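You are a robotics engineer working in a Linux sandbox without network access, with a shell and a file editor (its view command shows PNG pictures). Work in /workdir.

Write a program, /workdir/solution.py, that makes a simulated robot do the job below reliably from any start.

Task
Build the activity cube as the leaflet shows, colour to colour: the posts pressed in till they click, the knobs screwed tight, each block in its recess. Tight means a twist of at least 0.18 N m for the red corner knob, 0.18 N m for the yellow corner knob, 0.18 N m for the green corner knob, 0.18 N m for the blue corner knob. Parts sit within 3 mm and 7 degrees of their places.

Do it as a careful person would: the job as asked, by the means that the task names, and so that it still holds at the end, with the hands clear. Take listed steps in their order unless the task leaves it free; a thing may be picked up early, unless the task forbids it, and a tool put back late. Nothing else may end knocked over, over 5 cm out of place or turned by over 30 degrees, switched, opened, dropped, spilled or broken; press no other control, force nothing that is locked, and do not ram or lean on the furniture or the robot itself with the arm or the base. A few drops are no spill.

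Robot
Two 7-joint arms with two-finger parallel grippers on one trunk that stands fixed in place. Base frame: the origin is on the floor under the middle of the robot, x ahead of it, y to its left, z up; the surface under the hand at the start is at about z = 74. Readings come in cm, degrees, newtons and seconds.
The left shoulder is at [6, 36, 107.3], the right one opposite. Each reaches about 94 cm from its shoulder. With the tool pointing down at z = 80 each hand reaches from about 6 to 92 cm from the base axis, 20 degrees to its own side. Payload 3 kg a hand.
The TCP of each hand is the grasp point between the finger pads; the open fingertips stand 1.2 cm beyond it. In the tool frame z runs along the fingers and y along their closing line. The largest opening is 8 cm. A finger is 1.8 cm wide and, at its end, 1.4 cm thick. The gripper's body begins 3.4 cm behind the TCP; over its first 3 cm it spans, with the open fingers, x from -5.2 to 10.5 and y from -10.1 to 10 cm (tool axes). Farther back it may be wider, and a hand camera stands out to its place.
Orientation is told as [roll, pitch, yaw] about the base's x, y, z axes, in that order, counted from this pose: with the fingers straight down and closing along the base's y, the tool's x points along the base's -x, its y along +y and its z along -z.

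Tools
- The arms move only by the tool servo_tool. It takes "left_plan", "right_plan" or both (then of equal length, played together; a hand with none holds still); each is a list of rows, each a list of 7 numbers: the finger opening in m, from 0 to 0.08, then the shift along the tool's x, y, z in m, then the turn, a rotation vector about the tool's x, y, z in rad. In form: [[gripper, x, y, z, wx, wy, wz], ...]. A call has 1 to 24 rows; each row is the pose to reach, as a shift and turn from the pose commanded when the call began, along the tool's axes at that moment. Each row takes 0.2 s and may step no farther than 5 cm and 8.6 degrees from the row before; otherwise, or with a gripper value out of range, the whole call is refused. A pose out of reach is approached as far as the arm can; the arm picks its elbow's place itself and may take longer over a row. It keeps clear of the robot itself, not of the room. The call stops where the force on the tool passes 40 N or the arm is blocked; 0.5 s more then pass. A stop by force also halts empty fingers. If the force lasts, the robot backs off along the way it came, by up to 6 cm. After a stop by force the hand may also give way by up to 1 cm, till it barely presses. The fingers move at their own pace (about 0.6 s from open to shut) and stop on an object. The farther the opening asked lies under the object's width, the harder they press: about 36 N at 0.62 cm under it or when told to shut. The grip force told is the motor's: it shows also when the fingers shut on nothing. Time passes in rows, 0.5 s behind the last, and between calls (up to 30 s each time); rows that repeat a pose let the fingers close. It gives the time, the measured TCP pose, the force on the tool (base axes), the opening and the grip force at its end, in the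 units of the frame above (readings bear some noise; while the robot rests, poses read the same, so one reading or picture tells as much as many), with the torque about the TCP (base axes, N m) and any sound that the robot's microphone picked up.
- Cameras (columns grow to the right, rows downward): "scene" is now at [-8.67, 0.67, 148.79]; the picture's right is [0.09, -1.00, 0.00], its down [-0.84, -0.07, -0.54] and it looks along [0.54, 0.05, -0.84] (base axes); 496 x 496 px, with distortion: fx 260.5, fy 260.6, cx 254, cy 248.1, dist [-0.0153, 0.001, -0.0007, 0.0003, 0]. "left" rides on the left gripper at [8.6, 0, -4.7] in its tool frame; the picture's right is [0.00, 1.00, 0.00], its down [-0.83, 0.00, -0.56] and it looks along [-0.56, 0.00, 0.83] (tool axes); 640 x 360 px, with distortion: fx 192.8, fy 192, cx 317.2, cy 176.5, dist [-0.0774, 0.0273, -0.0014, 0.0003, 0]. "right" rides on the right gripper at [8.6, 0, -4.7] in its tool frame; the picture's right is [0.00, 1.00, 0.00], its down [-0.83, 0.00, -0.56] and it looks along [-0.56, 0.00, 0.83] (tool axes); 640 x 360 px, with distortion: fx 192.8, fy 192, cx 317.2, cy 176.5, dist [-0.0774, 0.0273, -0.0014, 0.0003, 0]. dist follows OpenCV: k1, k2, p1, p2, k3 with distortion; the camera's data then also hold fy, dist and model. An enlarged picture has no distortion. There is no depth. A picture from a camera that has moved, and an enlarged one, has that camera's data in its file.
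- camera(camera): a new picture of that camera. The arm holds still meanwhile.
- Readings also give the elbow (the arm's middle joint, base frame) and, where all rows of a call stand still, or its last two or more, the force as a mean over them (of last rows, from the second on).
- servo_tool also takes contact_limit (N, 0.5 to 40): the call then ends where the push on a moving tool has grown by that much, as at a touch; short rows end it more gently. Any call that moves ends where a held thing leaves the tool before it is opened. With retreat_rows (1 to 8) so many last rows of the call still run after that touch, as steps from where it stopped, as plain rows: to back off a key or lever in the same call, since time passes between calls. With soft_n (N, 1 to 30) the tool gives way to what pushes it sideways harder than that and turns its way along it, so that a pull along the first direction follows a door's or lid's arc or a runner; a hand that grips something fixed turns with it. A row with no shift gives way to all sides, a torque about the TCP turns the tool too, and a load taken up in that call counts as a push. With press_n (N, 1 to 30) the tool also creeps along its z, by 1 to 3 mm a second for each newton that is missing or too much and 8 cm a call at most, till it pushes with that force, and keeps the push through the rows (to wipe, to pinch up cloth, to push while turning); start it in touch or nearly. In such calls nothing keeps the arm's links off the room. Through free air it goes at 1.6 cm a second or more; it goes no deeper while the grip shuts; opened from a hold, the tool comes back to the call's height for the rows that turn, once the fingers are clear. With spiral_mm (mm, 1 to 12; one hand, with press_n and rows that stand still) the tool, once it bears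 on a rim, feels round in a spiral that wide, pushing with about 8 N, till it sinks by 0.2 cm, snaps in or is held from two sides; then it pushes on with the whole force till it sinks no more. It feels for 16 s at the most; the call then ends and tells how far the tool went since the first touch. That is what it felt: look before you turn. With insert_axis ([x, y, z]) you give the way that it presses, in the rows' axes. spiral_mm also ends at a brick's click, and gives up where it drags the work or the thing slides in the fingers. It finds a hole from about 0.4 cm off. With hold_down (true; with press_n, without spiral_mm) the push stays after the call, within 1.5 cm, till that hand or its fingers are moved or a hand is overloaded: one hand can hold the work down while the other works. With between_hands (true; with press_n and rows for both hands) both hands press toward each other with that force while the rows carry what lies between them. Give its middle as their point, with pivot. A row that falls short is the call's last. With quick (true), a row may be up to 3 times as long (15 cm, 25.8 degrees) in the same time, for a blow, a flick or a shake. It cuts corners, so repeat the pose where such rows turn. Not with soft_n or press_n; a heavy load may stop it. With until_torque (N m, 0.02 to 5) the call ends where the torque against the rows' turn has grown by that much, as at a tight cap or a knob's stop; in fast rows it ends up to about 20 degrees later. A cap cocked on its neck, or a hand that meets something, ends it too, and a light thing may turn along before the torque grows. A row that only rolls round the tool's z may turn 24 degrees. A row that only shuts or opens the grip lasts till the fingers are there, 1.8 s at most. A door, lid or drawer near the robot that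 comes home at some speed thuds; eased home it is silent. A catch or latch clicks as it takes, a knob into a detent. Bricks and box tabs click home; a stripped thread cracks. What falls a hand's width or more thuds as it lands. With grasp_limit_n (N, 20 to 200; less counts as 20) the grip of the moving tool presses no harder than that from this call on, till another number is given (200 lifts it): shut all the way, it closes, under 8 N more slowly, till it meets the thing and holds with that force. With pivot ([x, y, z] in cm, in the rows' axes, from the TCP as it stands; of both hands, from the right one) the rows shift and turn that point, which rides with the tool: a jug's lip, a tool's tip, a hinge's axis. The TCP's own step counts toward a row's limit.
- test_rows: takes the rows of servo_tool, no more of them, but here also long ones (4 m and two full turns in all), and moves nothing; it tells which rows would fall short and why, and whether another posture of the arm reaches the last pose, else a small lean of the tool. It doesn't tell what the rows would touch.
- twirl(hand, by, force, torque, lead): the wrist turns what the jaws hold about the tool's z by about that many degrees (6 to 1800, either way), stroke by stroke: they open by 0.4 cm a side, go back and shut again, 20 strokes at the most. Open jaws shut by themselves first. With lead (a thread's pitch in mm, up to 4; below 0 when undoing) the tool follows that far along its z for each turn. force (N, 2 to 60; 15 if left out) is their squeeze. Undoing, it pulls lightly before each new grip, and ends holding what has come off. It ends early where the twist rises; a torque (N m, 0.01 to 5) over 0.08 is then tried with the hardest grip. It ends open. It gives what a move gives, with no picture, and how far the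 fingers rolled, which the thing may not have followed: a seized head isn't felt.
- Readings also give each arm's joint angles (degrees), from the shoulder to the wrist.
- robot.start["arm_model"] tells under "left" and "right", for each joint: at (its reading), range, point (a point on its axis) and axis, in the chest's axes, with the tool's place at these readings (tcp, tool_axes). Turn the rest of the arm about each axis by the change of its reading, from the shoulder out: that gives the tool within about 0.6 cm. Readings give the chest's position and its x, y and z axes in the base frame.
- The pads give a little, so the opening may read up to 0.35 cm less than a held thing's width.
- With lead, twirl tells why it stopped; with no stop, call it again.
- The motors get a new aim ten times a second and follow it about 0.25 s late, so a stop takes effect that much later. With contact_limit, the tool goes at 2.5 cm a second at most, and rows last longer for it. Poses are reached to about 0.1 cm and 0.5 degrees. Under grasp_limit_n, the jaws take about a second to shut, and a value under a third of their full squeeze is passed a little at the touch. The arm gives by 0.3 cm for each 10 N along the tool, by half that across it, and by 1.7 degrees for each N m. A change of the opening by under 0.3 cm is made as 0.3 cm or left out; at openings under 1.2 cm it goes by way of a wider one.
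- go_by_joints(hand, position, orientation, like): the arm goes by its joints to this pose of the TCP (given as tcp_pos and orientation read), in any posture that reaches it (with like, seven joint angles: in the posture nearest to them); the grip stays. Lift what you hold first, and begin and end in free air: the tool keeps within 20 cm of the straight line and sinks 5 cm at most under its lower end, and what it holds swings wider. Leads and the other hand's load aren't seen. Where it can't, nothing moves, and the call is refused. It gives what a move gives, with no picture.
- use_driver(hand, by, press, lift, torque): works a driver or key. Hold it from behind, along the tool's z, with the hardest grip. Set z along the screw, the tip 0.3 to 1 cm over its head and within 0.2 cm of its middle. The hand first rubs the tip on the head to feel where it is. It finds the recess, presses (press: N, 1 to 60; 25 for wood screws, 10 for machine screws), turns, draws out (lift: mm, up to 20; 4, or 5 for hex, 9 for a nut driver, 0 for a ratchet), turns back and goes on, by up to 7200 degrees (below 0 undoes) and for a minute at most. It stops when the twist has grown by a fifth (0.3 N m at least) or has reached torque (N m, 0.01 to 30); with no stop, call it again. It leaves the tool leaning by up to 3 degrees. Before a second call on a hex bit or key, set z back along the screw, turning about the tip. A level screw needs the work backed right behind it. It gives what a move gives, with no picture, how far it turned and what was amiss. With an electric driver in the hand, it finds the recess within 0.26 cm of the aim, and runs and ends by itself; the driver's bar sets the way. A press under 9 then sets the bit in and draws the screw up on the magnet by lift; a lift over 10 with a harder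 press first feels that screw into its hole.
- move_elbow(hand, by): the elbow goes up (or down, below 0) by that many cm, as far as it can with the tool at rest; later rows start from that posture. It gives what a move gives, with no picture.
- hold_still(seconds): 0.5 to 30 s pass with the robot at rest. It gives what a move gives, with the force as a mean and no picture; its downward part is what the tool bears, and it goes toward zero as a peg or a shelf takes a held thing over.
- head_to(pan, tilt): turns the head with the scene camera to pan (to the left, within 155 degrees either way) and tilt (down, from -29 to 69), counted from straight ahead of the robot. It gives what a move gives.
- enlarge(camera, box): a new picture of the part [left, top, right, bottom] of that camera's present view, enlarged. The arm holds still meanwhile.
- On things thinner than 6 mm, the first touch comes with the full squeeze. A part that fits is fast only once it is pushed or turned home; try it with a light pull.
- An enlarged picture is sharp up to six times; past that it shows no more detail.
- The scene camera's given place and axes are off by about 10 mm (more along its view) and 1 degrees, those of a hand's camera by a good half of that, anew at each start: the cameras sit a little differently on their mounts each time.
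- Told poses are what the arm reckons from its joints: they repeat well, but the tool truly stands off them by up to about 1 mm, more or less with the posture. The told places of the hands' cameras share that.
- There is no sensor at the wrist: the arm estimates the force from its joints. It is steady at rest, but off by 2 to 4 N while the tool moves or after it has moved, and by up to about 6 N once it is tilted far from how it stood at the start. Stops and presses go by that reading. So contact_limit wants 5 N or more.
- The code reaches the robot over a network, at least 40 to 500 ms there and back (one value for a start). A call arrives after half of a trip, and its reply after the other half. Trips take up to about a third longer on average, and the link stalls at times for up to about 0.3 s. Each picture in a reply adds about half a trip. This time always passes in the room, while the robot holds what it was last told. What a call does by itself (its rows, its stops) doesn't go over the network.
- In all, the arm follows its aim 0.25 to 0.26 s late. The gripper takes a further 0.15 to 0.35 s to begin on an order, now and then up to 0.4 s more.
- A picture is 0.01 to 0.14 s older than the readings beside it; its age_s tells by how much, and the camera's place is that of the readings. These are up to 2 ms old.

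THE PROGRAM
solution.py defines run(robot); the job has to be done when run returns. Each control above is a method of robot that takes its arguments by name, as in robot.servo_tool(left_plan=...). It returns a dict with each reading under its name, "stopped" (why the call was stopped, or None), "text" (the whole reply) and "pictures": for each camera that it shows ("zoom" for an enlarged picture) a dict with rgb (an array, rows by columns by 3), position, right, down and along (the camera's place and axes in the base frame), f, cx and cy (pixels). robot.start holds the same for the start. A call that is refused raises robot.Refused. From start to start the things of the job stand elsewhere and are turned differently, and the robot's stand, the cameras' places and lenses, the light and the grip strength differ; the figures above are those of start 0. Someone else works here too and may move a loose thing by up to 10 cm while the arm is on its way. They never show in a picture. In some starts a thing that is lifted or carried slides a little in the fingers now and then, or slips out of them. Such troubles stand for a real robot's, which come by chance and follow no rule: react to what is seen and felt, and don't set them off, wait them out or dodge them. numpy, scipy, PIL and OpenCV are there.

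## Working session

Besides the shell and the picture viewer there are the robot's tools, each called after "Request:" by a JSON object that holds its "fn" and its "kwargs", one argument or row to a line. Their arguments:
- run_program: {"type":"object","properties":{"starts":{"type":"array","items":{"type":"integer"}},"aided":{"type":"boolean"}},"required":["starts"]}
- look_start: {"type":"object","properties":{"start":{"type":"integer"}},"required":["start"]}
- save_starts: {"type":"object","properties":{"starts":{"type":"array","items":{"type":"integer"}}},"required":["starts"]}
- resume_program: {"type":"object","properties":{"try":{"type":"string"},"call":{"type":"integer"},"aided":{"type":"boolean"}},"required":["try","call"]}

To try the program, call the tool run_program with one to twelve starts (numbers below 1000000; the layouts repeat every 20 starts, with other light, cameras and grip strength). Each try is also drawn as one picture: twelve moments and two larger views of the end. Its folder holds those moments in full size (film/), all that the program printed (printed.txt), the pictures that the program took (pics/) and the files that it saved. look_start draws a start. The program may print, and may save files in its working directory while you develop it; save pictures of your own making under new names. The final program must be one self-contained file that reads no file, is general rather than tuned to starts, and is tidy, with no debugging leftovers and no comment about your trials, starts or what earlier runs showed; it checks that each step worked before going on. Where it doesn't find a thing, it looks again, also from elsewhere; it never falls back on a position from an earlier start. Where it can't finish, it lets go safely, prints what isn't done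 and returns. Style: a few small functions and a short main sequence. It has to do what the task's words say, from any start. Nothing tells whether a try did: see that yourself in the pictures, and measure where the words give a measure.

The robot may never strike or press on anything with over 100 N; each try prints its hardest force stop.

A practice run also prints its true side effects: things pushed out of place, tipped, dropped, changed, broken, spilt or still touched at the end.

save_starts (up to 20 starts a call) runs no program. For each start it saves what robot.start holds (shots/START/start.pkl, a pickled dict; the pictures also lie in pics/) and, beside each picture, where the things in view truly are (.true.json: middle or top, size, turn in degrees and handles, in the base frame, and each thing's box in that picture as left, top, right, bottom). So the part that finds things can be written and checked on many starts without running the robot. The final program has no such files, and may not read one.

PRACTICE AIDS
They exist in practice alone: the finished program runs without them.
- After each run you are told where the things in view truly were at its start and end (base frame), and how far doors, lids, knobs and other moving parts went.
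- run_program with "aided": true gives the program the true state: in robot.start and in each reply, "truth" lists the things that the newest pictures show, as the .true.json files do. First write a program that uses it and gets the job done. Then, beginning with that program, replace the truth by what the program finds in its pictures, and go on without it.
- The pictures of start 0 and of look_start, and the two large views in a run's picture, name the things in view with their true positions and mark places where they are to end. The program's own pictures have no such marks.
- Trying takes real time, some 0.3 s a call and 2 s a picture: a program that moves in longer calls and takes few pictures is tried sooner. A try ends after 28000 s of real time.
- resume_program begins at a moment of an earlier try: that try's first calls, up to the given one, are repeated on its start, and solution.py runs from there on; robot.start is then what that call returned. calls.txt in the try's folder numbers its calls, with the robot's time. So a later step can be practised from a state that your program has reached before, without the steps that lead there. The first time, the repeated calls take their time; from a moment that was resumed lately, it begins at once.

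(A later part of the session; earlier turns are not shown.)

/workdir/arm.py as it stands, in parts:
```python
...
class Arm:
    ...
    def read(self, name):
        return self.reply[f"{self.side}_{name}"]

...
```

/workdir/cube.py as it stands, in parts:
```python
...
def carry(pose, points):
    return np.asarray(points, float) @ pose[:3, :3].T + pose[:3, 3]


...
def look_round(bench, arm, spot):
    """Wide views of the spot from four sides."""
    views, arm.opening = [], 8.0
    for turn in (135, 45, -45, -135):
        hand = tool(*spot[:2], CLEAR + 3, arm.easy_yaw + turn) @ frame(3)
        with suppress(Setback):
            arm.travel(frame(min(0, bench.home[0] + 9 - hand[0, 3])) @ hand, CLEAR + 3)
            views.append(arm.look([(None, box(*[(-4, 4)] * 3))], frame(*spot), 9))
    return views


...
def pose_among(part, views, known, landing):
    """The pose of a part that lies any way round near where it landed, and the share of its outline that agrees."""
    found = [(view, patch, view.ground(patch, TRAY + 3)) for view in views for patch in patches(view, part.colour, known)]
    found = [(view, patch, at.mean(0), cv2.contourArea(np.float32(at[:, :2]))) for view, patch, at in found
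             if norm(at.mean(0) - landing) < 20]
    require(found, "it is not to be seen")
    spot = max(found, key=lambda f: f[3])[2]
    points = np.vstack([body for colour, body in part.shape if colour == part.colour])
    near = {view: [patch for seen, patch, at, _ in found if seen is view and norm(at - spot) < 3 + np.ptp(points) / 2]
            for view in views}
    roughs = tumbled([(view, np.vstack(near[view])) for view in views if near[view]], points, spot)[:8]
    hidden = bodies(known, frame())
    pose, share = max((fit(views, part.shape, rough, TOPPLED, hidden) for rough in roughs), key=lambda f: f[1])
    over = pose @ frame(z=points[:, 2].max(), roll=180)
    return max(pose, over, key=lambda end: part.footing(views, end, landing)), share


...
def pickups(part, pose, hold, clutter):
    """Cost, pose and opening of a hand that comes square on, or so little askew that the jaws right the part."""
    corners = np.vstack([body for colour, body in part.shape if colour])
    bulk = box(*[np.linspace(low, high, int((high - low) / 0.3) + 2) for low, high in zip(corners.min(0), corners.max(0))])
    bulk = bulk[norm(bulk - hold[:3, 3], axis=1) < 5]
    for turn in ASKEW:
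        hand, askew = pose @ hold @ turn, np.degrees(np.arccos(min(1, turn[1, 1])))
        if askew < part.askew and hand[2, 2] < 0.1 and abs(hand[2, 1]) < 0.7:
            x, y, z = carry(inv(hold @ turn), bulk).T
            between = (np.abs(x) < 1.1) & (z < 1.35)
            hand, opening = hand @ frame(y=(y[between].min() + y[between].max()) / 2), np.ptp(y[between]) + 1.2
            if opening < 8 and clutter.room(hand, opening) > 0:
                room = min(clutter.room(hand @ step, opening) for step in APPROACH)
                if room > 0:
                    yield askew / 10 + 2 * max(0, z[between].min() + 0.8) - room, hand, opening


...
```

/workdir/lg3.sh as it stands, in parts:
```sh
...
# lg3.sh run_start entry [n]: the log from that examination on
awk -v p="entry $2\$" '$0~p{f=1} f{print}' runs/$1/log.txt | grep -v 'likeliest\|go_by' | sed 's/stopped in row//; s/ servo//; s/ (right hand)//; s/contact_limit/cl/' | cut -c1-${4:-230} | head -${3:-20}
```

View /workdir/my/a.png

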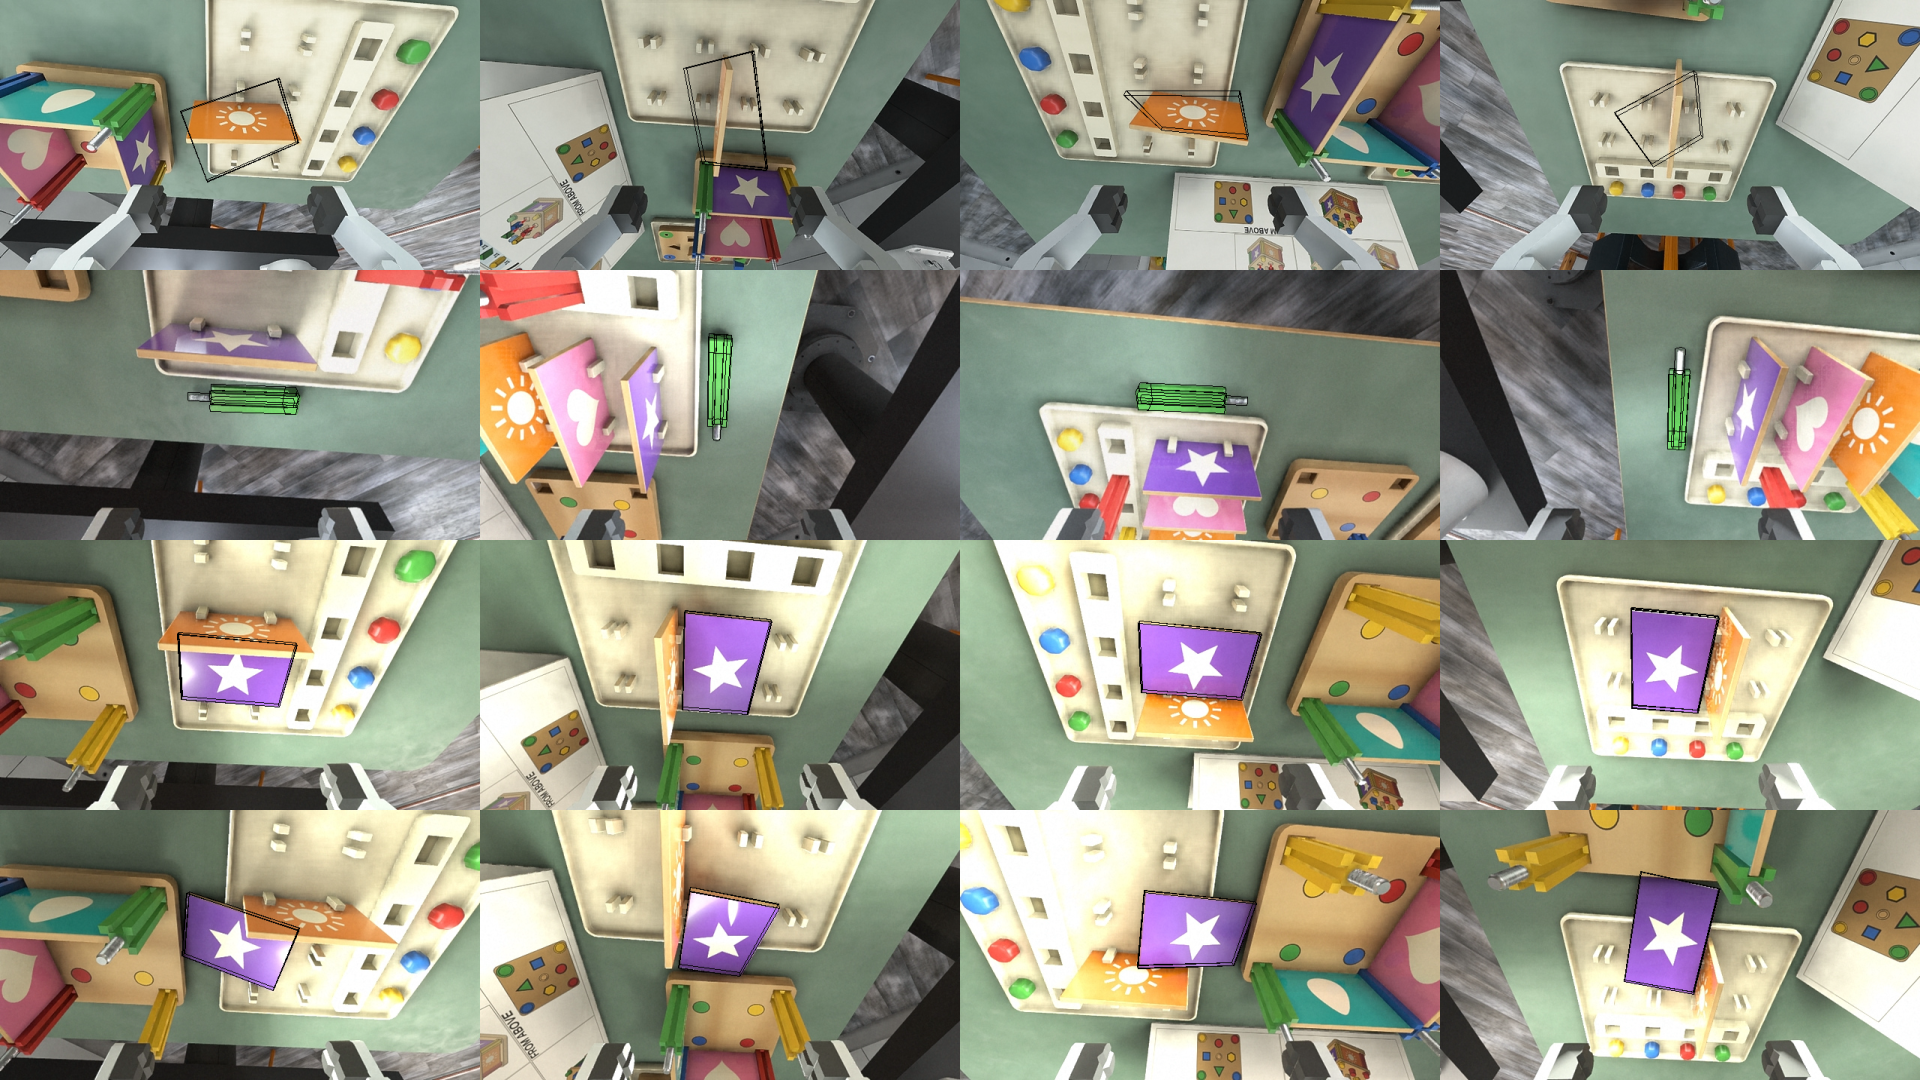

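```bash
cd /workdir && awk '/dropped green post/{f=1} f{print}' runs/037_start14/log.txt | grep -v 'likeliest\|go_by' | sed 's/stopped in row//; s/ servo//; s/ (right hand)//' | cut -c1-170 | head -24; python - <<'EOF'
s=open('/workdir/cube.py').read()
def rep(a,b,n=1):
    global s
    assert s.count(a)==n,(a,s.count(a)); s=s.replace(a,b)
rep("Wide views of the spot from four sides.","Wide views of the spot from five sides.")
rep("for turn in (135, 45, -45, -135):","for turn in (144, 72, 0, -72, -144):")
rep("if norm(at.mean(0) - landing) < 20]","if norm(at.mean(0) - landing) < 25]")
rep('''                if room > 0:
                    yield askew / 10 + 2 * max(0, z[between].min() + 0.8) - room, hand, opening
''','''                spin = abs(np.cross(carry(inv(hold), corners.mean(0)), turn[:3, 1])[1]) * askew / 80
                if room > 0:
                    yield askew / 10 + spin + 2 * max(0, z[between].min() + 0.8) - 0.7 * room, hand, opening
''')
open('/workdir/cube.py','w').write(s)
EOF
python my/offr.py 37_15:0 37_3:0 37_8:0 37_1:0 37_7:0 37_7:1 37_7:2 37_9:0 37_9:1 37_9:3 36_1:1 36_2:0 36_2:10 36_10:0
```

```text
 141 =  dropped green post ([51.6, -28.0, 80.5], -90.0, 36) call 102
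 143   r  [48.67, -28.19, 92.53] [0.3, 0.2, -0.2] F [0.0, -0.1, -2.1] w 3.8  
 143   fit sight 15 [ 52.19 -27.83  74.4    3.07] d [ -0.43   0.06   0.     0.     0.   -11.85] 0.74
 143   fit sight 16 [ 52.19 -27.83  74.4    3.11] d [ -0.43   0.06   0.     0.     0.   -11.8 ] 0.77
 143   fit sight 17 [ 52.19 -27.83  74.4    3.09] d [-0.41 -0.14  0.    0.    0.   15.18] 0.76
 143   fit sight 18 [ 52.19 -27.82  74.4    3.48] d [ -0.36   0.26   0.     0.     0.   -38.43] 0.76
 143   fit sight 19 [ 49.92 -27.94  74.4    3.65] d [1.7  0.04 0.   0.   0.   3.74] 0.44
 143   fit sight 20 [ 49.53 -28.    74.4    2.28] d [ 1.31 -0.02  0.    0.    0.    2.37] 0.31
 143   fit sight 21 [ 50.35 -27.91  74.4    3.74] d [ 1.86  1.03  0.    0.    0.   30.83] 0.49
 143   fit sight 22 [ 49.26 -27.87  74.4   14.78] d [  0.97  -0.37   0.     0.     0.   -12.13] 0.25
 143   fit sight 23 [ 51.54 -27.83  74.4    3.7 ] d [0.92 0.14 0.   0.   0.   3.79] 0.61
 143   fit sight 24 [ 52.19 -27.83  74.4    3.15] d [1.57 0.15 0.   0.   0.   3.24] 0.76
 143   fit sight 25 [ 51.67 -27.83  74.4    3.59] d [ 0.87  0.6   0.    0.    0.   30.68] 0.6
 143   fit sight 26 [ 51.48 -27.83  74.4    3.81] d [  0.83  -0.26   0.     0.     0.   -23.1 ] 0.61
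 144   r  [52.14, -27.83, 92.58] [-0.1, -0.3, 3.0] F [0.2, -0.4, -2.7] w 3.8  
 146   r  [52.2, -27.84, 88.4] [0.0, 0.0, 3.5] F [1.8, 0.8, -0.2] w 3.8  
 146   fit reach_for 27 [ 52.09 -27.86  74.4    4.62] d [-0.1  -0.02  0.    0.    0.    1.51] 0.69
 146    lift 1.47
 147   r  [52.09, -27.86, 86.05] [0.0, 0.0, 4.5] F [-0.2, 0.6, 0.9] w 3.8  
 149 . r {'contact_limit': 10} [52.1, -27.85, 83.53] [0.0, 0.0, 4.5] F [0.5, -2.0, 1.5] w 3.8  
 151   r  [52.09, -27.85, 83.53] [0.0, 0.0, 4.5] F [0.1, -1.9, 1.7] w 2.15  
 153   r  [52.08, -27.84, 95.61] [0.0, 0.0, 4.5] F [1.5, 0.2, -1.0] w 2.15  
 155   r  [51.3, -26.92, 95.64] [0.4, -1.6, 4.5] F [1.8, -1.0, -1.2] w 2.15  
 156 ! r  [51.29, -26.92, 95.64] [0.4, -2.1, 4.5] F [1.6, -0.7, -1.0] w 2.83  ['heard: thud']
37_15:0 purple panel tilt 89 askew 72.0 hand [ 53.5 -11.   78.1] z [ 0.3  0.2 -0.9] x [ 0.2 -1.  -0.2] op 6.2 | hold [0.  0.2 0.8] [-0.  -0.3  0.9] tip 0.0 5 s
37_3:0 orange panel tilt 89 askew 70.0 hand [ 58.3 -22.5  77.9] z [ 0.3 -0.  -0.9] x [-0.1 -1.  -0. ] op 6.0 | hold [-0. -0.  7.] [-0. -0. -1.] tip 1.0 5 s
37_8:0 orange panel tilt 76 askew 50.0 hand [ 65.2 -21.6  79. ] z [ 0.3  0.3 -0.9] x [ 0.9 -0.4  0.1] op 4.5 | hold [0.  4.7 7. ] [-0.  -0.9 -0.3] tip 1.0 6 s
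37_1:0 teal panel tilt 48 askew 60.0 hand [ 59.4 -16.4  81. ] z [ 0.2 -0.3 -0.9] x [-0.9 -0.4 -0. ] op 5.7 | hold [0.  4.7 5.6] [-0.  -0.6 -0.8] tip 1.0 5 s
37_7:0 green post tilt 106 askew 10.0 hand [ 47.  -42.4  75.9] z [ 0.2  0.2 -1. ] x [-0.5 -0.8 -0.3] op 3.7 | hold [-0.  -0.   7.5] [-0. -1. -0.] tip 1.0 2 s
37_7:1 yellow post tilt 36 askew 0.0 hand [ 70.8 -27.9  82.2] z [-0.   0.2 -1. ] x [-0.   1.   0.2] op 3.4 | hold [0.  0.5 7.9] [-0.  -0.8 -0.6] tip 1.0 3 s
37_7:2 red post tilt 104 askew 0.0 hand [ 60.2 -44.9  76. ] z [-0.   0.3 -1. ] x [-0.2 -1.  -0.2] op 3.4 | hold [0.6 0.  8.7] [-1.  0. -0.] tip 1.0 2 s
37_9:0 green post tilt 103 askew 10.0 hand [ 54.1 -41.2  76.1] z [-0.   0.3 -1. ] x [-0.5 -0.8 -0.2] op 3.7 | hold [0.6 0.  8.7] [-1.  0. -0.] tip 1.0 2 s
37_9:1 yellow post tilt 89 askew 20.0 hand [ 72.2 -28.3  77.7] z [ 0.   0.3 -0.9] x [ 1. -0. -0.] op 4.0 | hold [0.6 0.  2.6] [-1. -0. -0.] tip 0.0 2 s
37_9:3 red post tilt 90 askew 20.0 hand [ 71.2 -29.1  77.7] z [ 0.   0.4 -0.9] x [ 1.  -0.1 -0. ] op 4.0 | hold [0.6 0.  8.7] [-1.  0. -0.] tip 1.0 2 s
36_1:1 pink panel tilt 48 askew 60.0 hand [ 47.  -24.6  81. ] z [ 0.2  0.3 -0.9] x [-0.9  0.4 -0. ] op 5.7 | hold [-0.  -4.7  5.6] [ 0.   0.6 -0.8] tip 1.0 6 s
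36_2:0 pink panel tilt 48 askew 42.0 hand [ 55.1 -19.9  80.7] z [-0.2  0.5 -0.9] x [-0.8 -0.6 -0.1] op 4.2 | hold [-0.  -4.7  5.6] [ 0.   0.6 -0.8] tip 1.0 6 s
36_2:10 purple panel tilt 84 askew 60.0 hand [ 50.9 -13.2  78.4] z [-0.4 -0.1 -0.9] x [-0.1  1.  -0. ] op 5.1 | hold [-0. -0.  7.] [ 0.   0.2 -1. ] tip 1.0 6 s
36_10:0 pink panel tilt 47 askew 67.0 hand [ 61.8 -15.4  81.1] z [ 0.2 -0.3 -0.9] x [ 0.9 -0.2  0.3] op 6.1 | hold [0.  4.7 5.6] [-0.  -0.9 -0.5] tip 1.0 6 s
```

```bash
cd /workdir && ls && cat solution.py && wc -l cube.py my/cube_v6.py
```

```text
__pycache__
arm.py
cal1.py
cal2.py
cube.py
dbg.py
dev.py
drop.py
drop2.py
drop3.py
exp.py
faults.py
lg.sh
lg2.sh
lg3.sh
lib0.py
meas.py
mont.py
my
pics
rec.py
runs
shots
show.py
solution.py
start0
t1.py
t2.py
vis.py
import sys; sys.path.insert(0,'/workdir')
from drop3 import run
  1308 cube.py
   980 my/cube_v6.py
  2288 total
```

```bash
cd /workdir && sed -n 1,460p cube.py
```

```text
"""Builds the activity cube: posts, panels, lid, knobs and blocks, in the leaflet's order.

Every part is a few coloured convex bodies. It is found roughly by the head camera, then exactly by laying its
outline on the pictures of the hand that takes it. Lengths are in cm, angles in degrees, poses are 4 x 4.
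"""
from contextlib import suppress
from itertools import product

import cv2
import numpy as np
from numpy.linalg import inv, norm
from scipy.ndimage import gaussian_filter1d
from scipy.optimize import least_squares
from scipy.spatial import ConvexHull
from scipy.spatial.transform import Rotation


class Setback(Exception):
    """A step did not work; it may be tried again."""


class Slip(Setback):
    """The held part has left the fingers."""


def require(condition, trouble):
    if not condition:
        raise Setback(trouble)


# ---------------------------------------------------------------- poses

def frame(x=0.0, y=0.0, z=0.0, yaw=0.0, pitch=0.0, roll=0.0):
    pose = np.eye(4)
    pose[:3, :3] = Rotation.from_euler("xyz", [roll, pitch, yaw], degrees=True).as_matrix()
    pose[:3, 3] = x, y, z
    return pose


def tool(*place, **named):
    """A tool pose; without turns the fingers point down and close along y."""
    return frame(*place, **named) @ np.diag([-1.0, 1.0, -1.0, 1.0])


def nudge(step):
    """The pose of a shift and a rotation vector."""
    pose = frame(*step[:3])
    pose[:3, :3] = Rotation.from_rotvec(step[3:6], degrees=True).as_matrix()
    return pose


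def step_of(pose):
    return np.r_[pose[:3, 3], Rotation.from_matrix(pose[:3, :3]).as_rotvec(degrees=True)]


def carry(pose, points):
    return np.asarray(points, float) @ pose[:3, :3].T + pose[:3, 3]


def yaw_of(pose):
    return np.degrees(np.arctan2(-pose[0, 1], pose[1, 1]))


def wrap(angle, period=360.0):
    return (angle + period / 2) % period - period / 2


# ---------------------------------------------------------------- shapes: lists of (colour, convex body)

TABLE, TRAY, RIM = 74.0, 74.4, 75.2
CORNERS = {"blue": (1, 1), "green": (1, -1), "yellow": (-1, -1), "red": (-1, 1)}
WOOD = np.array([1.165, 1, 0.815])      # its red, green and blue in a light in which the trays are grey
# For each colour: its hue, how far the hue may stray, and the saturations at which it begins and is full.
COLOURS = {"red": (0, 15, .1, 1), "orange": (25, 11, .35, .9), "wood": (31, 12, 0, .75), "yellow": (47, 10, .15, 1),
           "green": (122, 24, 0, .9), "teal": (186, 17, .1, 1), "blue": (222, 15, .15, 1), "purple": (261, 18, .1, .9),
           "pink": (328, 22, 0, .8)}


def ring(sides, radius, z, turn=0.0, at=(0.0, 0.0)):
    angle = np.radians(turn + np.arange(sides) * 360 / sides)
    return np.c_[at[0] + radius * np.cos(angle), at[1] + radius * np.sin(angle), np.full(sides, z)]


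def prism(sides, levels, turn=0.0):
    return np.vstack([ring(sides, radius, z, turn) for z, radius in levels])


def box(xs, ys, zs):
    return np.array([[x, y, z] for x in xs for y in ys for z in zs], float)


def plate(height, spacing, radius):
    """The base or the lid: a wooden slab with a coloured disc near each corner."""
    slab = np.vstack([ring(16, 1.2, z, at=7.6 * np.array(s)) for s in CORNERS.values() for z in (0, height)])
    return [(c, ring(32, radius, height, at=spacing * np.array(s))) for c, s in CORNERS.items()] + [("wood", slab)]


def moved(shape, pose):
    return [(colour, carry(pose, body)) for colour, body in shape]


def bodies(shape, pose):
    return [carry(pose, body) for _, body in shape]


def flat(body):
    return np.linalg.matrix_rank(body - body[0], 1e-6) < 3


def blocked(eye, points, body):
    """Which points lie in or behind the convex body, seen from the eye."""
    if flat(body):
        return np.zeros(len(points), bool)
    planes = ConvexHull(body).equations
    start = planes[:, :3] @ eye + planes[:, 3] + 0.03
    rate = (points - eye) @ planes[:, :3].T
    cut = -start / np.where(np.abs(rate) < 1e-9, 1e-9, rate)
    return np.where(rate < 0, cut, 0).max(1) < np.where(rate >= 0, cut, 1).min(1).clip(None, 1)


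# ---------------------------------------------------------------- seeing

def camera_pose(picture):
    pose = frame(*picture["position"])
    axes = np.array([picture["right"], picture["down"], picture["along"]]).T
    pose[:3, :3] = Rotation.from_matrix(axes).as_matrix()
    return pose


class View:
    """An enlarged picture, with its camera's pose corrected by `fix` and its colours by `gain`."""

    def __init__(self, picture, fix, gain=1):
        self.rgb = np.float32(picture["rgb"] * gain)
        self.glare = np.clip((np.float32(picture["rgb"].max(2)) - 235) / 20, 0, 1)
        self.told = camera_pose(picture)
        self.pose = self.told @ fix
        self.f, self.centre = picture["f"], np.array([picture["cx"], picture["cy"]]) - 0.5
        self.hsv = cv2.cvtColor(cv2.GaussianBlur(self.rgb, (0, 0), 0.8) / 255, cv2.COLOR_RGB2HSV)
        self.tints = {}

    def project(self, points, pose=None):
        local = carry(inv(self.pose if pose is None else pose), points)
        depth = np.maximum(local[..., 2], 0.5)
        return self.centre + self.f * local[..., :2] / depth[..., None], depth

    def ground(self, pixels, z):
        rays = np.c_[(pixels - self.centre) / self.f, np.ones(len(pixels))] @ self.pose[:3, :3].T
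        return self.pose[:3, 3] + rays * ((z - self.pose[2, 3]) / np.minimum(rays[:, 2:], -1e-3))

    def tint(self, colour):
        """How much each pixel is of this colour, 0 to 1."""
        if colour not in self.tints:
            (hue, saturation, value), (middle, spread, pale, full) = self.hsv.transpose(2, 0, 1), COLOURS[colour]
            if colour == "wood":
                saturation = np.minimum(saturation, 2.1 - 3 * saturation)
            near = np.exp(-0.5 * (wrap(hue - middle) / (spread + 8 * self.glare)) ** 4)
            self.tints[colour] = np.float32(near * ((saturation - pale) / (full - pale)).clip(0) * (8 * value).clip(0, 1))
        return self.tints[colour]

    def shows(self, pixels, margin=2):
        return np.all((pixels > margin) & (pixels < np.array(self.rgb.shape[1::-1]) - 1 - margin), axis=-1)


def sample(image, pixels):
    pixels = pixels.astype(np.float32)
    return cv2.remap(image, pixels[..., 0], pixels[..., 1], cv2.INTER_LINEAR, borderMode=cv2.BORDER_REPLICATE)


def hull_of(view, points):
    pixels = view.project(points)[0]
    return pixels, cv2.convexHull(pixels.astype(np.float32), returnPoints=False)[:, 0]


def covered(polygon, pixels):
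    edges = np.roll(polygon, -1, 0) - polygon
    to = pixels[:, None] - polygon
    return np.all(edges[:, 0] * to[..., 1] - edges[:, 1] * to[..., 0] > 0, axis=1)


def facing(view, shape, pose):
    """The shape without the flat faces that are seen edge-on or hidden by its own colourless bodies."""
    eye = carry(inv(pose), view.pose[:3, 3])

    def shown(face):
        middle = face.mean(0)
        steep = abs(np.linalg.svd(face - middle)[2][2] @ (eye - middle)) > 0.12 * norm(eye - middle)
        return steep and not any(blocked(eye, middle[None], body)[0] for colour, body in shape if colour is None)

    return [(colour, body) for colour, body in shape if not flat(body) or shown(body)]


def outline(view, shape, pose, hidden):
    """For each body: its colour, points on its visible outline, their outward directions, pixels and weights."""
    shape = facing(view, shape, pose)
    placed = bodies(shape, pose)
    hulls = [hull_of(view, body) for body in placed]
    for k, (colour, body) in enumerate(shape):
        if colour is None:
            continue
        pixels, order = hulls[k]
        points, normals, weights = [], [], []
        for a, b in zip(order, np.roll(order, -1)):
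            edge = pixels[b] - pixels[a]
            length = norm(edge) + 1e-9
            count = int(np.clip(length / 4, 1, 60))
            points.append(body[a] + (np.arange(count)[:, None] + 0.5) / count * (body[b] - body[a]))
            normals.append(np.tile([edge[1] / length, -edge[0] / length], (count, 1)))
            weights += [min(1, 4 / count)] * count
        points, normals, weights = np.vstack(points), np.vstack(normals), np.array(weights)
        at, depth = view.project(carry(pose, points))
        keep = view.shows(at, 5) & (depth > 2)
        for other, (corners, around) in enumerate(hulls):
            if other != k and shape[other][0] == colour:
                keep &= ~covered(corners[around], at + 3 * normals) & ~covered(corners[around], at + 0.4 * normals)
        for other in [b for b, (tone, _) in zip(placed, shape) if tone != colour] + list(hidden):
            if keep.any():
                keep[keep] = ~blocked(view.pose[:3, 3], carry(pose, points[keep]), other)
        if keep.any():
            yield colour, points[keep], normals[keep], at[keep], weights[keep]


def trace(view, shape, pose, reach, hidden=()):
    """Where the picture shows the outline, within `reach` cm: rows of model point, normal, pixel, found, weight."""
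    marks = [np.zeros((0, 9))]
    for colour, points, normals, at, weights in outline(view, shape, pose, hidden):
        span = int(np.clip(reach * view.f / view.project(carry(pose, points))[1].mean(), 3, 80))
        steps = np.arange(-span - 4, span + 5)
        tint = sample(view.tint(colour), at[:, None] + steps[:, None] * normals[:, None])
        drop = -gaussian_filter1d(tint, 1.0, axis=1, order=1)[:, 4:-4]
        best = (drop * np.exp(-0.5 * (steps[4:-4] / span) ** 2)).argmax(1)
        rows = np.arange(len(best))
        inner, outer = tint[rows, best + 1], tint[rows, best + 7]
        found = (inner - outer > 0.12) & (outer < 0.65 * inner)
        at = at + (best - span)[:, None] * normals
        for _ in range(3):
            strip = sample(view.rgb, at[:, None] + np.arange(-3, 4.1, 0.5)[:, None] * normals[:, None])
            inside, outside = strip[:, :2].mean(1), strip[:, -3:].mean(1) + 1
            own = inside - outside * ((inside * outside).sum(1) / (outside ** 2).sum(1))[:, None]
            share = np.einsum("nkc,nc->nk", strip[:, 1:12], own) / ((own ** 2).sum(1)[:, None] + 1)
            at = at + (0.5 * np.clip(share, 0, 1).sum(1) - 2.75)[:, None] * normals
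        marks.append(np.c_[points, normals, at, found, weights])
    return np.vstack(marks)


def misfit(view, marks, pose, camera=None):
    """How far each mark lies off the model's outline, in cm."""
    pixels, depth = view.project(carry(pose, marks[:, :3]), camera)
    return ((pixels - marks[:, 5:7]) * marks[:, 3:5]).sum(1) * depth / view.f


def adjust(errors, weights, slack, scale):
    """Robust least squares; `slack` is how far each unknown may be expected to go, 0 for not at all."""
    slack = np.asarray(slack, float)
    free = slack > 0

    def spread(x):
        full = np.zeros(len(slack))
        full[free] = x * slack[free]
        return full

    def cost(x):
        e = errors(spread(x)) / scale
        return np.r_[np.sign(e) * np.sqrt(np.log1p(e * e) * weights * min(1, 60 / weights.sum())), x]

    return spread(least_squares(cost, np.zeros(free.sum()), max_nfev=30).x)


STANDING, LEANING, TOPPLED = (1, 1, 0, 0, 0, 20), (1, 1, 0, 0, 3, 20), (1, 1, 1, 10, 10, 10)


def fit(view, shape, guess, slack=STANDING, hidden=(), reach=0.6):
    """The pose that lays the shape's outline on the view, or on a list of them, and the share of it that agrees."""
    pose, views = guess, view if isinstance(view, list) else [view]

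    def errors(step):
        return np.concatenate([misfit(v, marks, guess @ nudge(step)) for v, marks in zip(views, good)]) + step[6]

    for span in (reach, reach / 2, 0.15, 0.1):
        traced = [trace(v, shape, pose, span, hidden) for v in views]
        good = [marks[marks[:, 7] > 0] for marks in traced]
        weights = np.vstack(good)[:, 8]
        if len(weights) < 12:
            return guess, 0.0
        step = adjust(errors, weights, (*slack, 0.02), span / 4)
        pose = guess @ nudge(step)
    close = 0.03 + views[0].project(pose[:3, 3])[1] / views[0].f
    return pose, float(weights[np.abs(errors(step)) < close].sum() / np.vstack(traced)[:, 8].sum())


def search(view, shape, guess, radius, turn):
    """Rough poses within `radius` and `turn` of the guess, with their scores, by correlation in a top view."""
    points = np.vstack(bodies([b for b in shape if b[0]], guess))
    colours = {colour for colour, _ in shape} - {None, "wood"}
    extent = norm(points[:, :2] - guess[:2, 3], axis=1).max()
    cell, z = (0.2 if extent * radius < 50 else 0.4), points[:, 2].mean()
    count = int(turn / min(15, 50 / extent))
    poses = [frame(*guess[:3, 3], yaw) @ frame(*-guess[:3, 3]) @ guess for yaw in np.linspace(-turn, turn, 2 * count + 1)]
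    shadows = [[(colour, view.ground(view.project(carry(pose, body))[0], z)[:, :2] - guess[:2, 3])
                for colour, body in facing(view, shape, pose) if colour in colours] for pose in poses]
    half = int(min(25, max([1] + [np.abs(corners).max() for shadow in shadows for _, corners in shadow])) / cell) + 6
    span = int(radius / cell)
    line = np.arange(-half - span, half + span + 1) * cell
    grid = np.stack([*np.meshgrid(line + guess[0, 3], line + guess[1, 3]), np.full((len(line),) * 2, z)], -1)
    pixels = view.project(grid)[0]
    tops = {c: np.float32(np.minimum(sample(view.tint(c), pixels), 0.6) * view.shows(pixels)) for c in colours}
    scores, areas = np.zeros((len(poses), 2 * span + 1, 2 * span + 1), np.float32), np.ones(len(poses))
    for k, shadow in enumerate(shadows):
        for colour in dict(shadow):
            mask = np.zeros((2 * half + 1,) * 2, np.uint8)
            for tone, corners in shadow:
                if tone == colour:
                    cv2.fillConvexPoly(mask, cv2.convexHull(np.int32((corners / cell + half) * 8)), 1, shift=3)
            rim = cv2.dilate(mask, np.ones((3, 3)), iterations=round(0.8 / cell)) - mask
            template = np.float32(mask / max(1, mask.sum()) - rim / max(1, rim.sum()))
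            scores[k] += cv2.matchTemplate(tops[colour], template, cv2.TM_CCORR) / len(tops)
            areas[k] += mask.sum()
    scores *= (areas / areas.max())[:, None, None] ** 0.75
    best = scores.max(0)
    for _ in range(3):
        row, column = np.unravel_index(best.argmax(), best.shape)
        yield frame((column - span) * cell, (row - span) * cell) @ poses[scores[:, row, column].argmax()], best[row, column]
        cv2.circle(best, (int(column), int(row)), int(2 / cell), -1.0, -1)


def seek(view, shape, guess, radius, turn, slack=STANDING, hidden=()):
    """Search, then fit: the pose and the share of its outline that agrees."""
    best = guess, 0.0
    for rough, _ in search(view, shape, guess, radius, turn):
        for yaw, reach in ((0, 0.6), (0, 1.4), (-0.6 * turn, 0.6), (0.6 * turn, 0.6)):
            if best[1] < 0.8:
                best = max(best, fit(view, shape, rough @ frame(yaw=yaw), slack, hidden, reach), key=lambda f: f[1])
    return best


def likeliest(cameras, shape, period, z, possible):
    """The best pose of the shape anywhere on the table, from one camera for each half of it; or None."""
    found = []
    for camera, side in zip(cameras, (1, -1)):
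        view = camera.look([(None, box((26, 84), (0, 52 * side), (TABLE, TABLE + 10)))], frame(), 4)
        for x, y, _ in box((41, 69), (13 * side, 39 * side), (0,)):
            found += [(score, pose, camera) for pose, score in search(view, shape, frame(x, y, z), 15, period / 2)
                      if score > 0.04 and possible(view, pose)]
    best = 0.0, None
    for score, rough, camera in sorted(found, key=lambda f: -f[0])[:6]:
        if score > best[0]:
            view = camera.look(shape, rough, 4)
            rough, score = next(search(view, shape, rough, 2, min(15, period / 2)))
            pose, share = fit(view, shape, rough)
            if score > 0.06 and possible(view, pose) and score * share > best[0]:
                best = score * share, pose
    return best[1]


def patches(view, colour, known):
    """The outlines of the patches of this colour that are no body of the known shape."""
    mask = np.uint8(view.tint(colour) > 0.22)
    for tone, body in known:
        if tone == colour:
            pixels, order = hull_of(view, (body[:, None] + box(*[(-0.3, 0.3)] * 3)).reshape(-1, 3))
            cv2.fillConvexPoly(mask, np.int32(pixels[order]), 0)
    mask = cv2.morphologyEx(mask, cv2.MORPH_OPEN, np.ones((5, 5)))
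    return [points[:, 0] for points in cv2.findContours(mask, cv2.RETR_EXTERNAL, cv2.CHAIN_APPROX_NONE)[0]]


def tumbled(sightings, points, spot):
    """Rough poses, turned any way, in which these points cover the patch of each view; the best first."""
    around, middle = ring(16, 1, 0)[:, :2].T, frame(*points.mean(0))
    extents = [(view, (patch @ around).max(0)) for view, patch in sightings]
    points = carry(inv(middle), points)

    def errors(step):
        placed = carry(nudge(step), points)
        over = np.concatenate([((v.project(placed)[0] @ around).max(0) - seen) * 20 / v.f for v, seen in extents])
        return np.r_[np.where(over > 0, 0.3 * np.tanh(over), over), min(0, placed[:, 2].min() - TABLE)]

    tries = [least_squares(errors, [*spot, *turn], x_scale=[1] * 3 + [20] * 3, loss="soft_l1", f_scale=0.2, max_nfev=30)
             for turn in Rotation.random(32, 0).as_rotvec(degrees=True)]
    distinct = {round(found.cost, 2): found.x for found in tries}
    return [nudge(distinct[cost]) @ inv(middle) for cost in sorted(distinct)]


def bare_spot(view, near):
    """The place close to this one where the view shows the most plain table all round."""
    line = np.arange(-18, 18.1, 0.25)
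    grid = np.stack([*np.meshgrid(line + near[0], line + near[1]), np.full((len(line),) * 2, TABLE)], -1)
    pixels, away = view.project(grid)[0], norm(grid[..., :2] - near[:2], axis=2)
    top = np.log(cv2.GaussianBlur(sample(view.rgb, pixels), (0, 0), 1.5) + 10)
    top -= 0.8 * top.mean(2, keepdims=True)
    plain = view.shows(pixels) & (norm(top - np.median(top[away < 7], axis=0), axis=2) < 0.1)
    room = cv2.distanceTransform(np.pad(np.uint8(plain), 1), cv2.DIST_L2, 5)[1:-1, 1:-1] / 4
    return grid.reshape(-1, 3)[(np.minimum(room, 9) - 0.2 * away).argmax()]


def lift_between(sightings):
    """How much higher than assumed a thing stands, from its poses in two views."""
    (first, one), (second, other) = [(pose[:3, 3], pose[:3, 3] + (0, 0, 1.2) - view.pose[:3, 3])
                                     for view, pose in sightings]
    parallax = one[:2] / one[2] - other[:2] / other[2]
    return parallax @ (second - first)[:2] / (parallax @ parallax)


# ---------------------------------------------------------------- the robot

SHOULDER = np.array([6, 36, 107.3])     # the left one
WRIST_BACK, WRIST_IN = 20.7, 8.8        # from the TCP to the wrist joint: along the fingers, and toward the shoulder
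FOLDED = 21.9                           # the wrist comes no nearer to the shoulder
REACH = 77.5                            # from a shoulder, with the fingers down and some room to spare
CLEAR = 90.0                            # over the top of everything but the leaflet
HIGH = 103.0                            # where the hand may turn any way with a part in it
HAND = np.vstack([box((-3.2, 3.2), np.linspace(-10, 10, 5), (-3.4,)), box((-5.2, 7, 10.5), (-4, 4), (-3.4,))])
JAWS = box((-.9, 0, .9), np.linspace(-1, 1, 15), (1.2, 0, -1.2, -2.4))     # y: in halves of their outer width
WRIST = np.vstack([box(np.linspace(-3.2, 3.2, 5), np.linspace(-10.1, 10.1, 15), (-3.4, -6.5, -9.5)),
                   box(np.linspace(-5.2, 10.5, 11), range(-4, 5, 2), (-3.4, -6.5, -9.5)),
                   prism(16, [(-z, 5.5) for z in range(12, 28, 2)])])


class Eye:
    """What carries a camera. `told` is where the robot says that the camera is."""

    def __init__(self, robot, camera, lens):
        self.robot, self.camera, self.lens = robot, camera, lens
        self.fix, self.gain = np.eye(4), np.array([1, 1, 1.12])

    def look(self, shape, pose, margin=1.0):
        """An enlarged picture of the shape, with a margin round it."""
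        local, lens = carry(inv(self.told @ self.fix), np.vstack(bodies(shape, pose))), self.lens
        rays = np.vstack([(local[:, :2] + d) / np.maximum(local[:, 2:], 2) for d in (-margin, margin)]).clip(-1.8, 1.8)
        square = (rays ** 2).sum(1, keepdims=True).clip(0, 2)
        bent = rays * (1 + lens["dist"][0] * square + lens["dist"][1] * square ** 2)
        size = np.array(lens["rgb"].shape[1::-1])
        pixels = (bent * lens["f"] + [lens["cx"], lens["cy"]]).clip(0, size)
        half = size * np.clip((np.ptp(pixels, axis=0) / size).max(), 1 / 6, 0.9) / 2
        middle = np.clip((pixels.min(0) + pixels.max(0)) / 2, half, size - half)
        window = np.r_[middle - half, middle + half].round().astype(int).tolist()
        return View(self.robot.enlarge(camera=self.camera, box=window)["pictures"]["zoom"], self.fix, self.gain)

    def balance(self, view, base):
        """Sets the colours right by the bare wood of the base."""
        spots = view.project(carry(base, box(range(-2, 3), (-6, -2, 0, 2, 6), (2,))))[0]
        wood = np.median(sample(view.rgb, spots[None])[0], axis=0) / self.gain + 1
        self.gain = np.clip(WOOD * wood[1] / wood, (0.88, 1, 1.03), (1.07, 1, 1.25))


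class Head(Eye):
    """The scene camera, which overlooks the table."""

    def __init__(self, robot):
        robot.head_to(pan=0, tilt=50)
        super().__init__(robot, "scene", robot.camera(camera="scene")["pictures"]["scene"])
        self.told = camera_pose(self.lens)

    def agree(self, seen, true):
        """Corrects the camera's pose by one thing whose pose is known better."""
        self.fix = inv(self.told) @ true @ inv(seen) @ self.told @ self.fix


class Arm(Eye):
    """One arm with its gripper and camera."""
```

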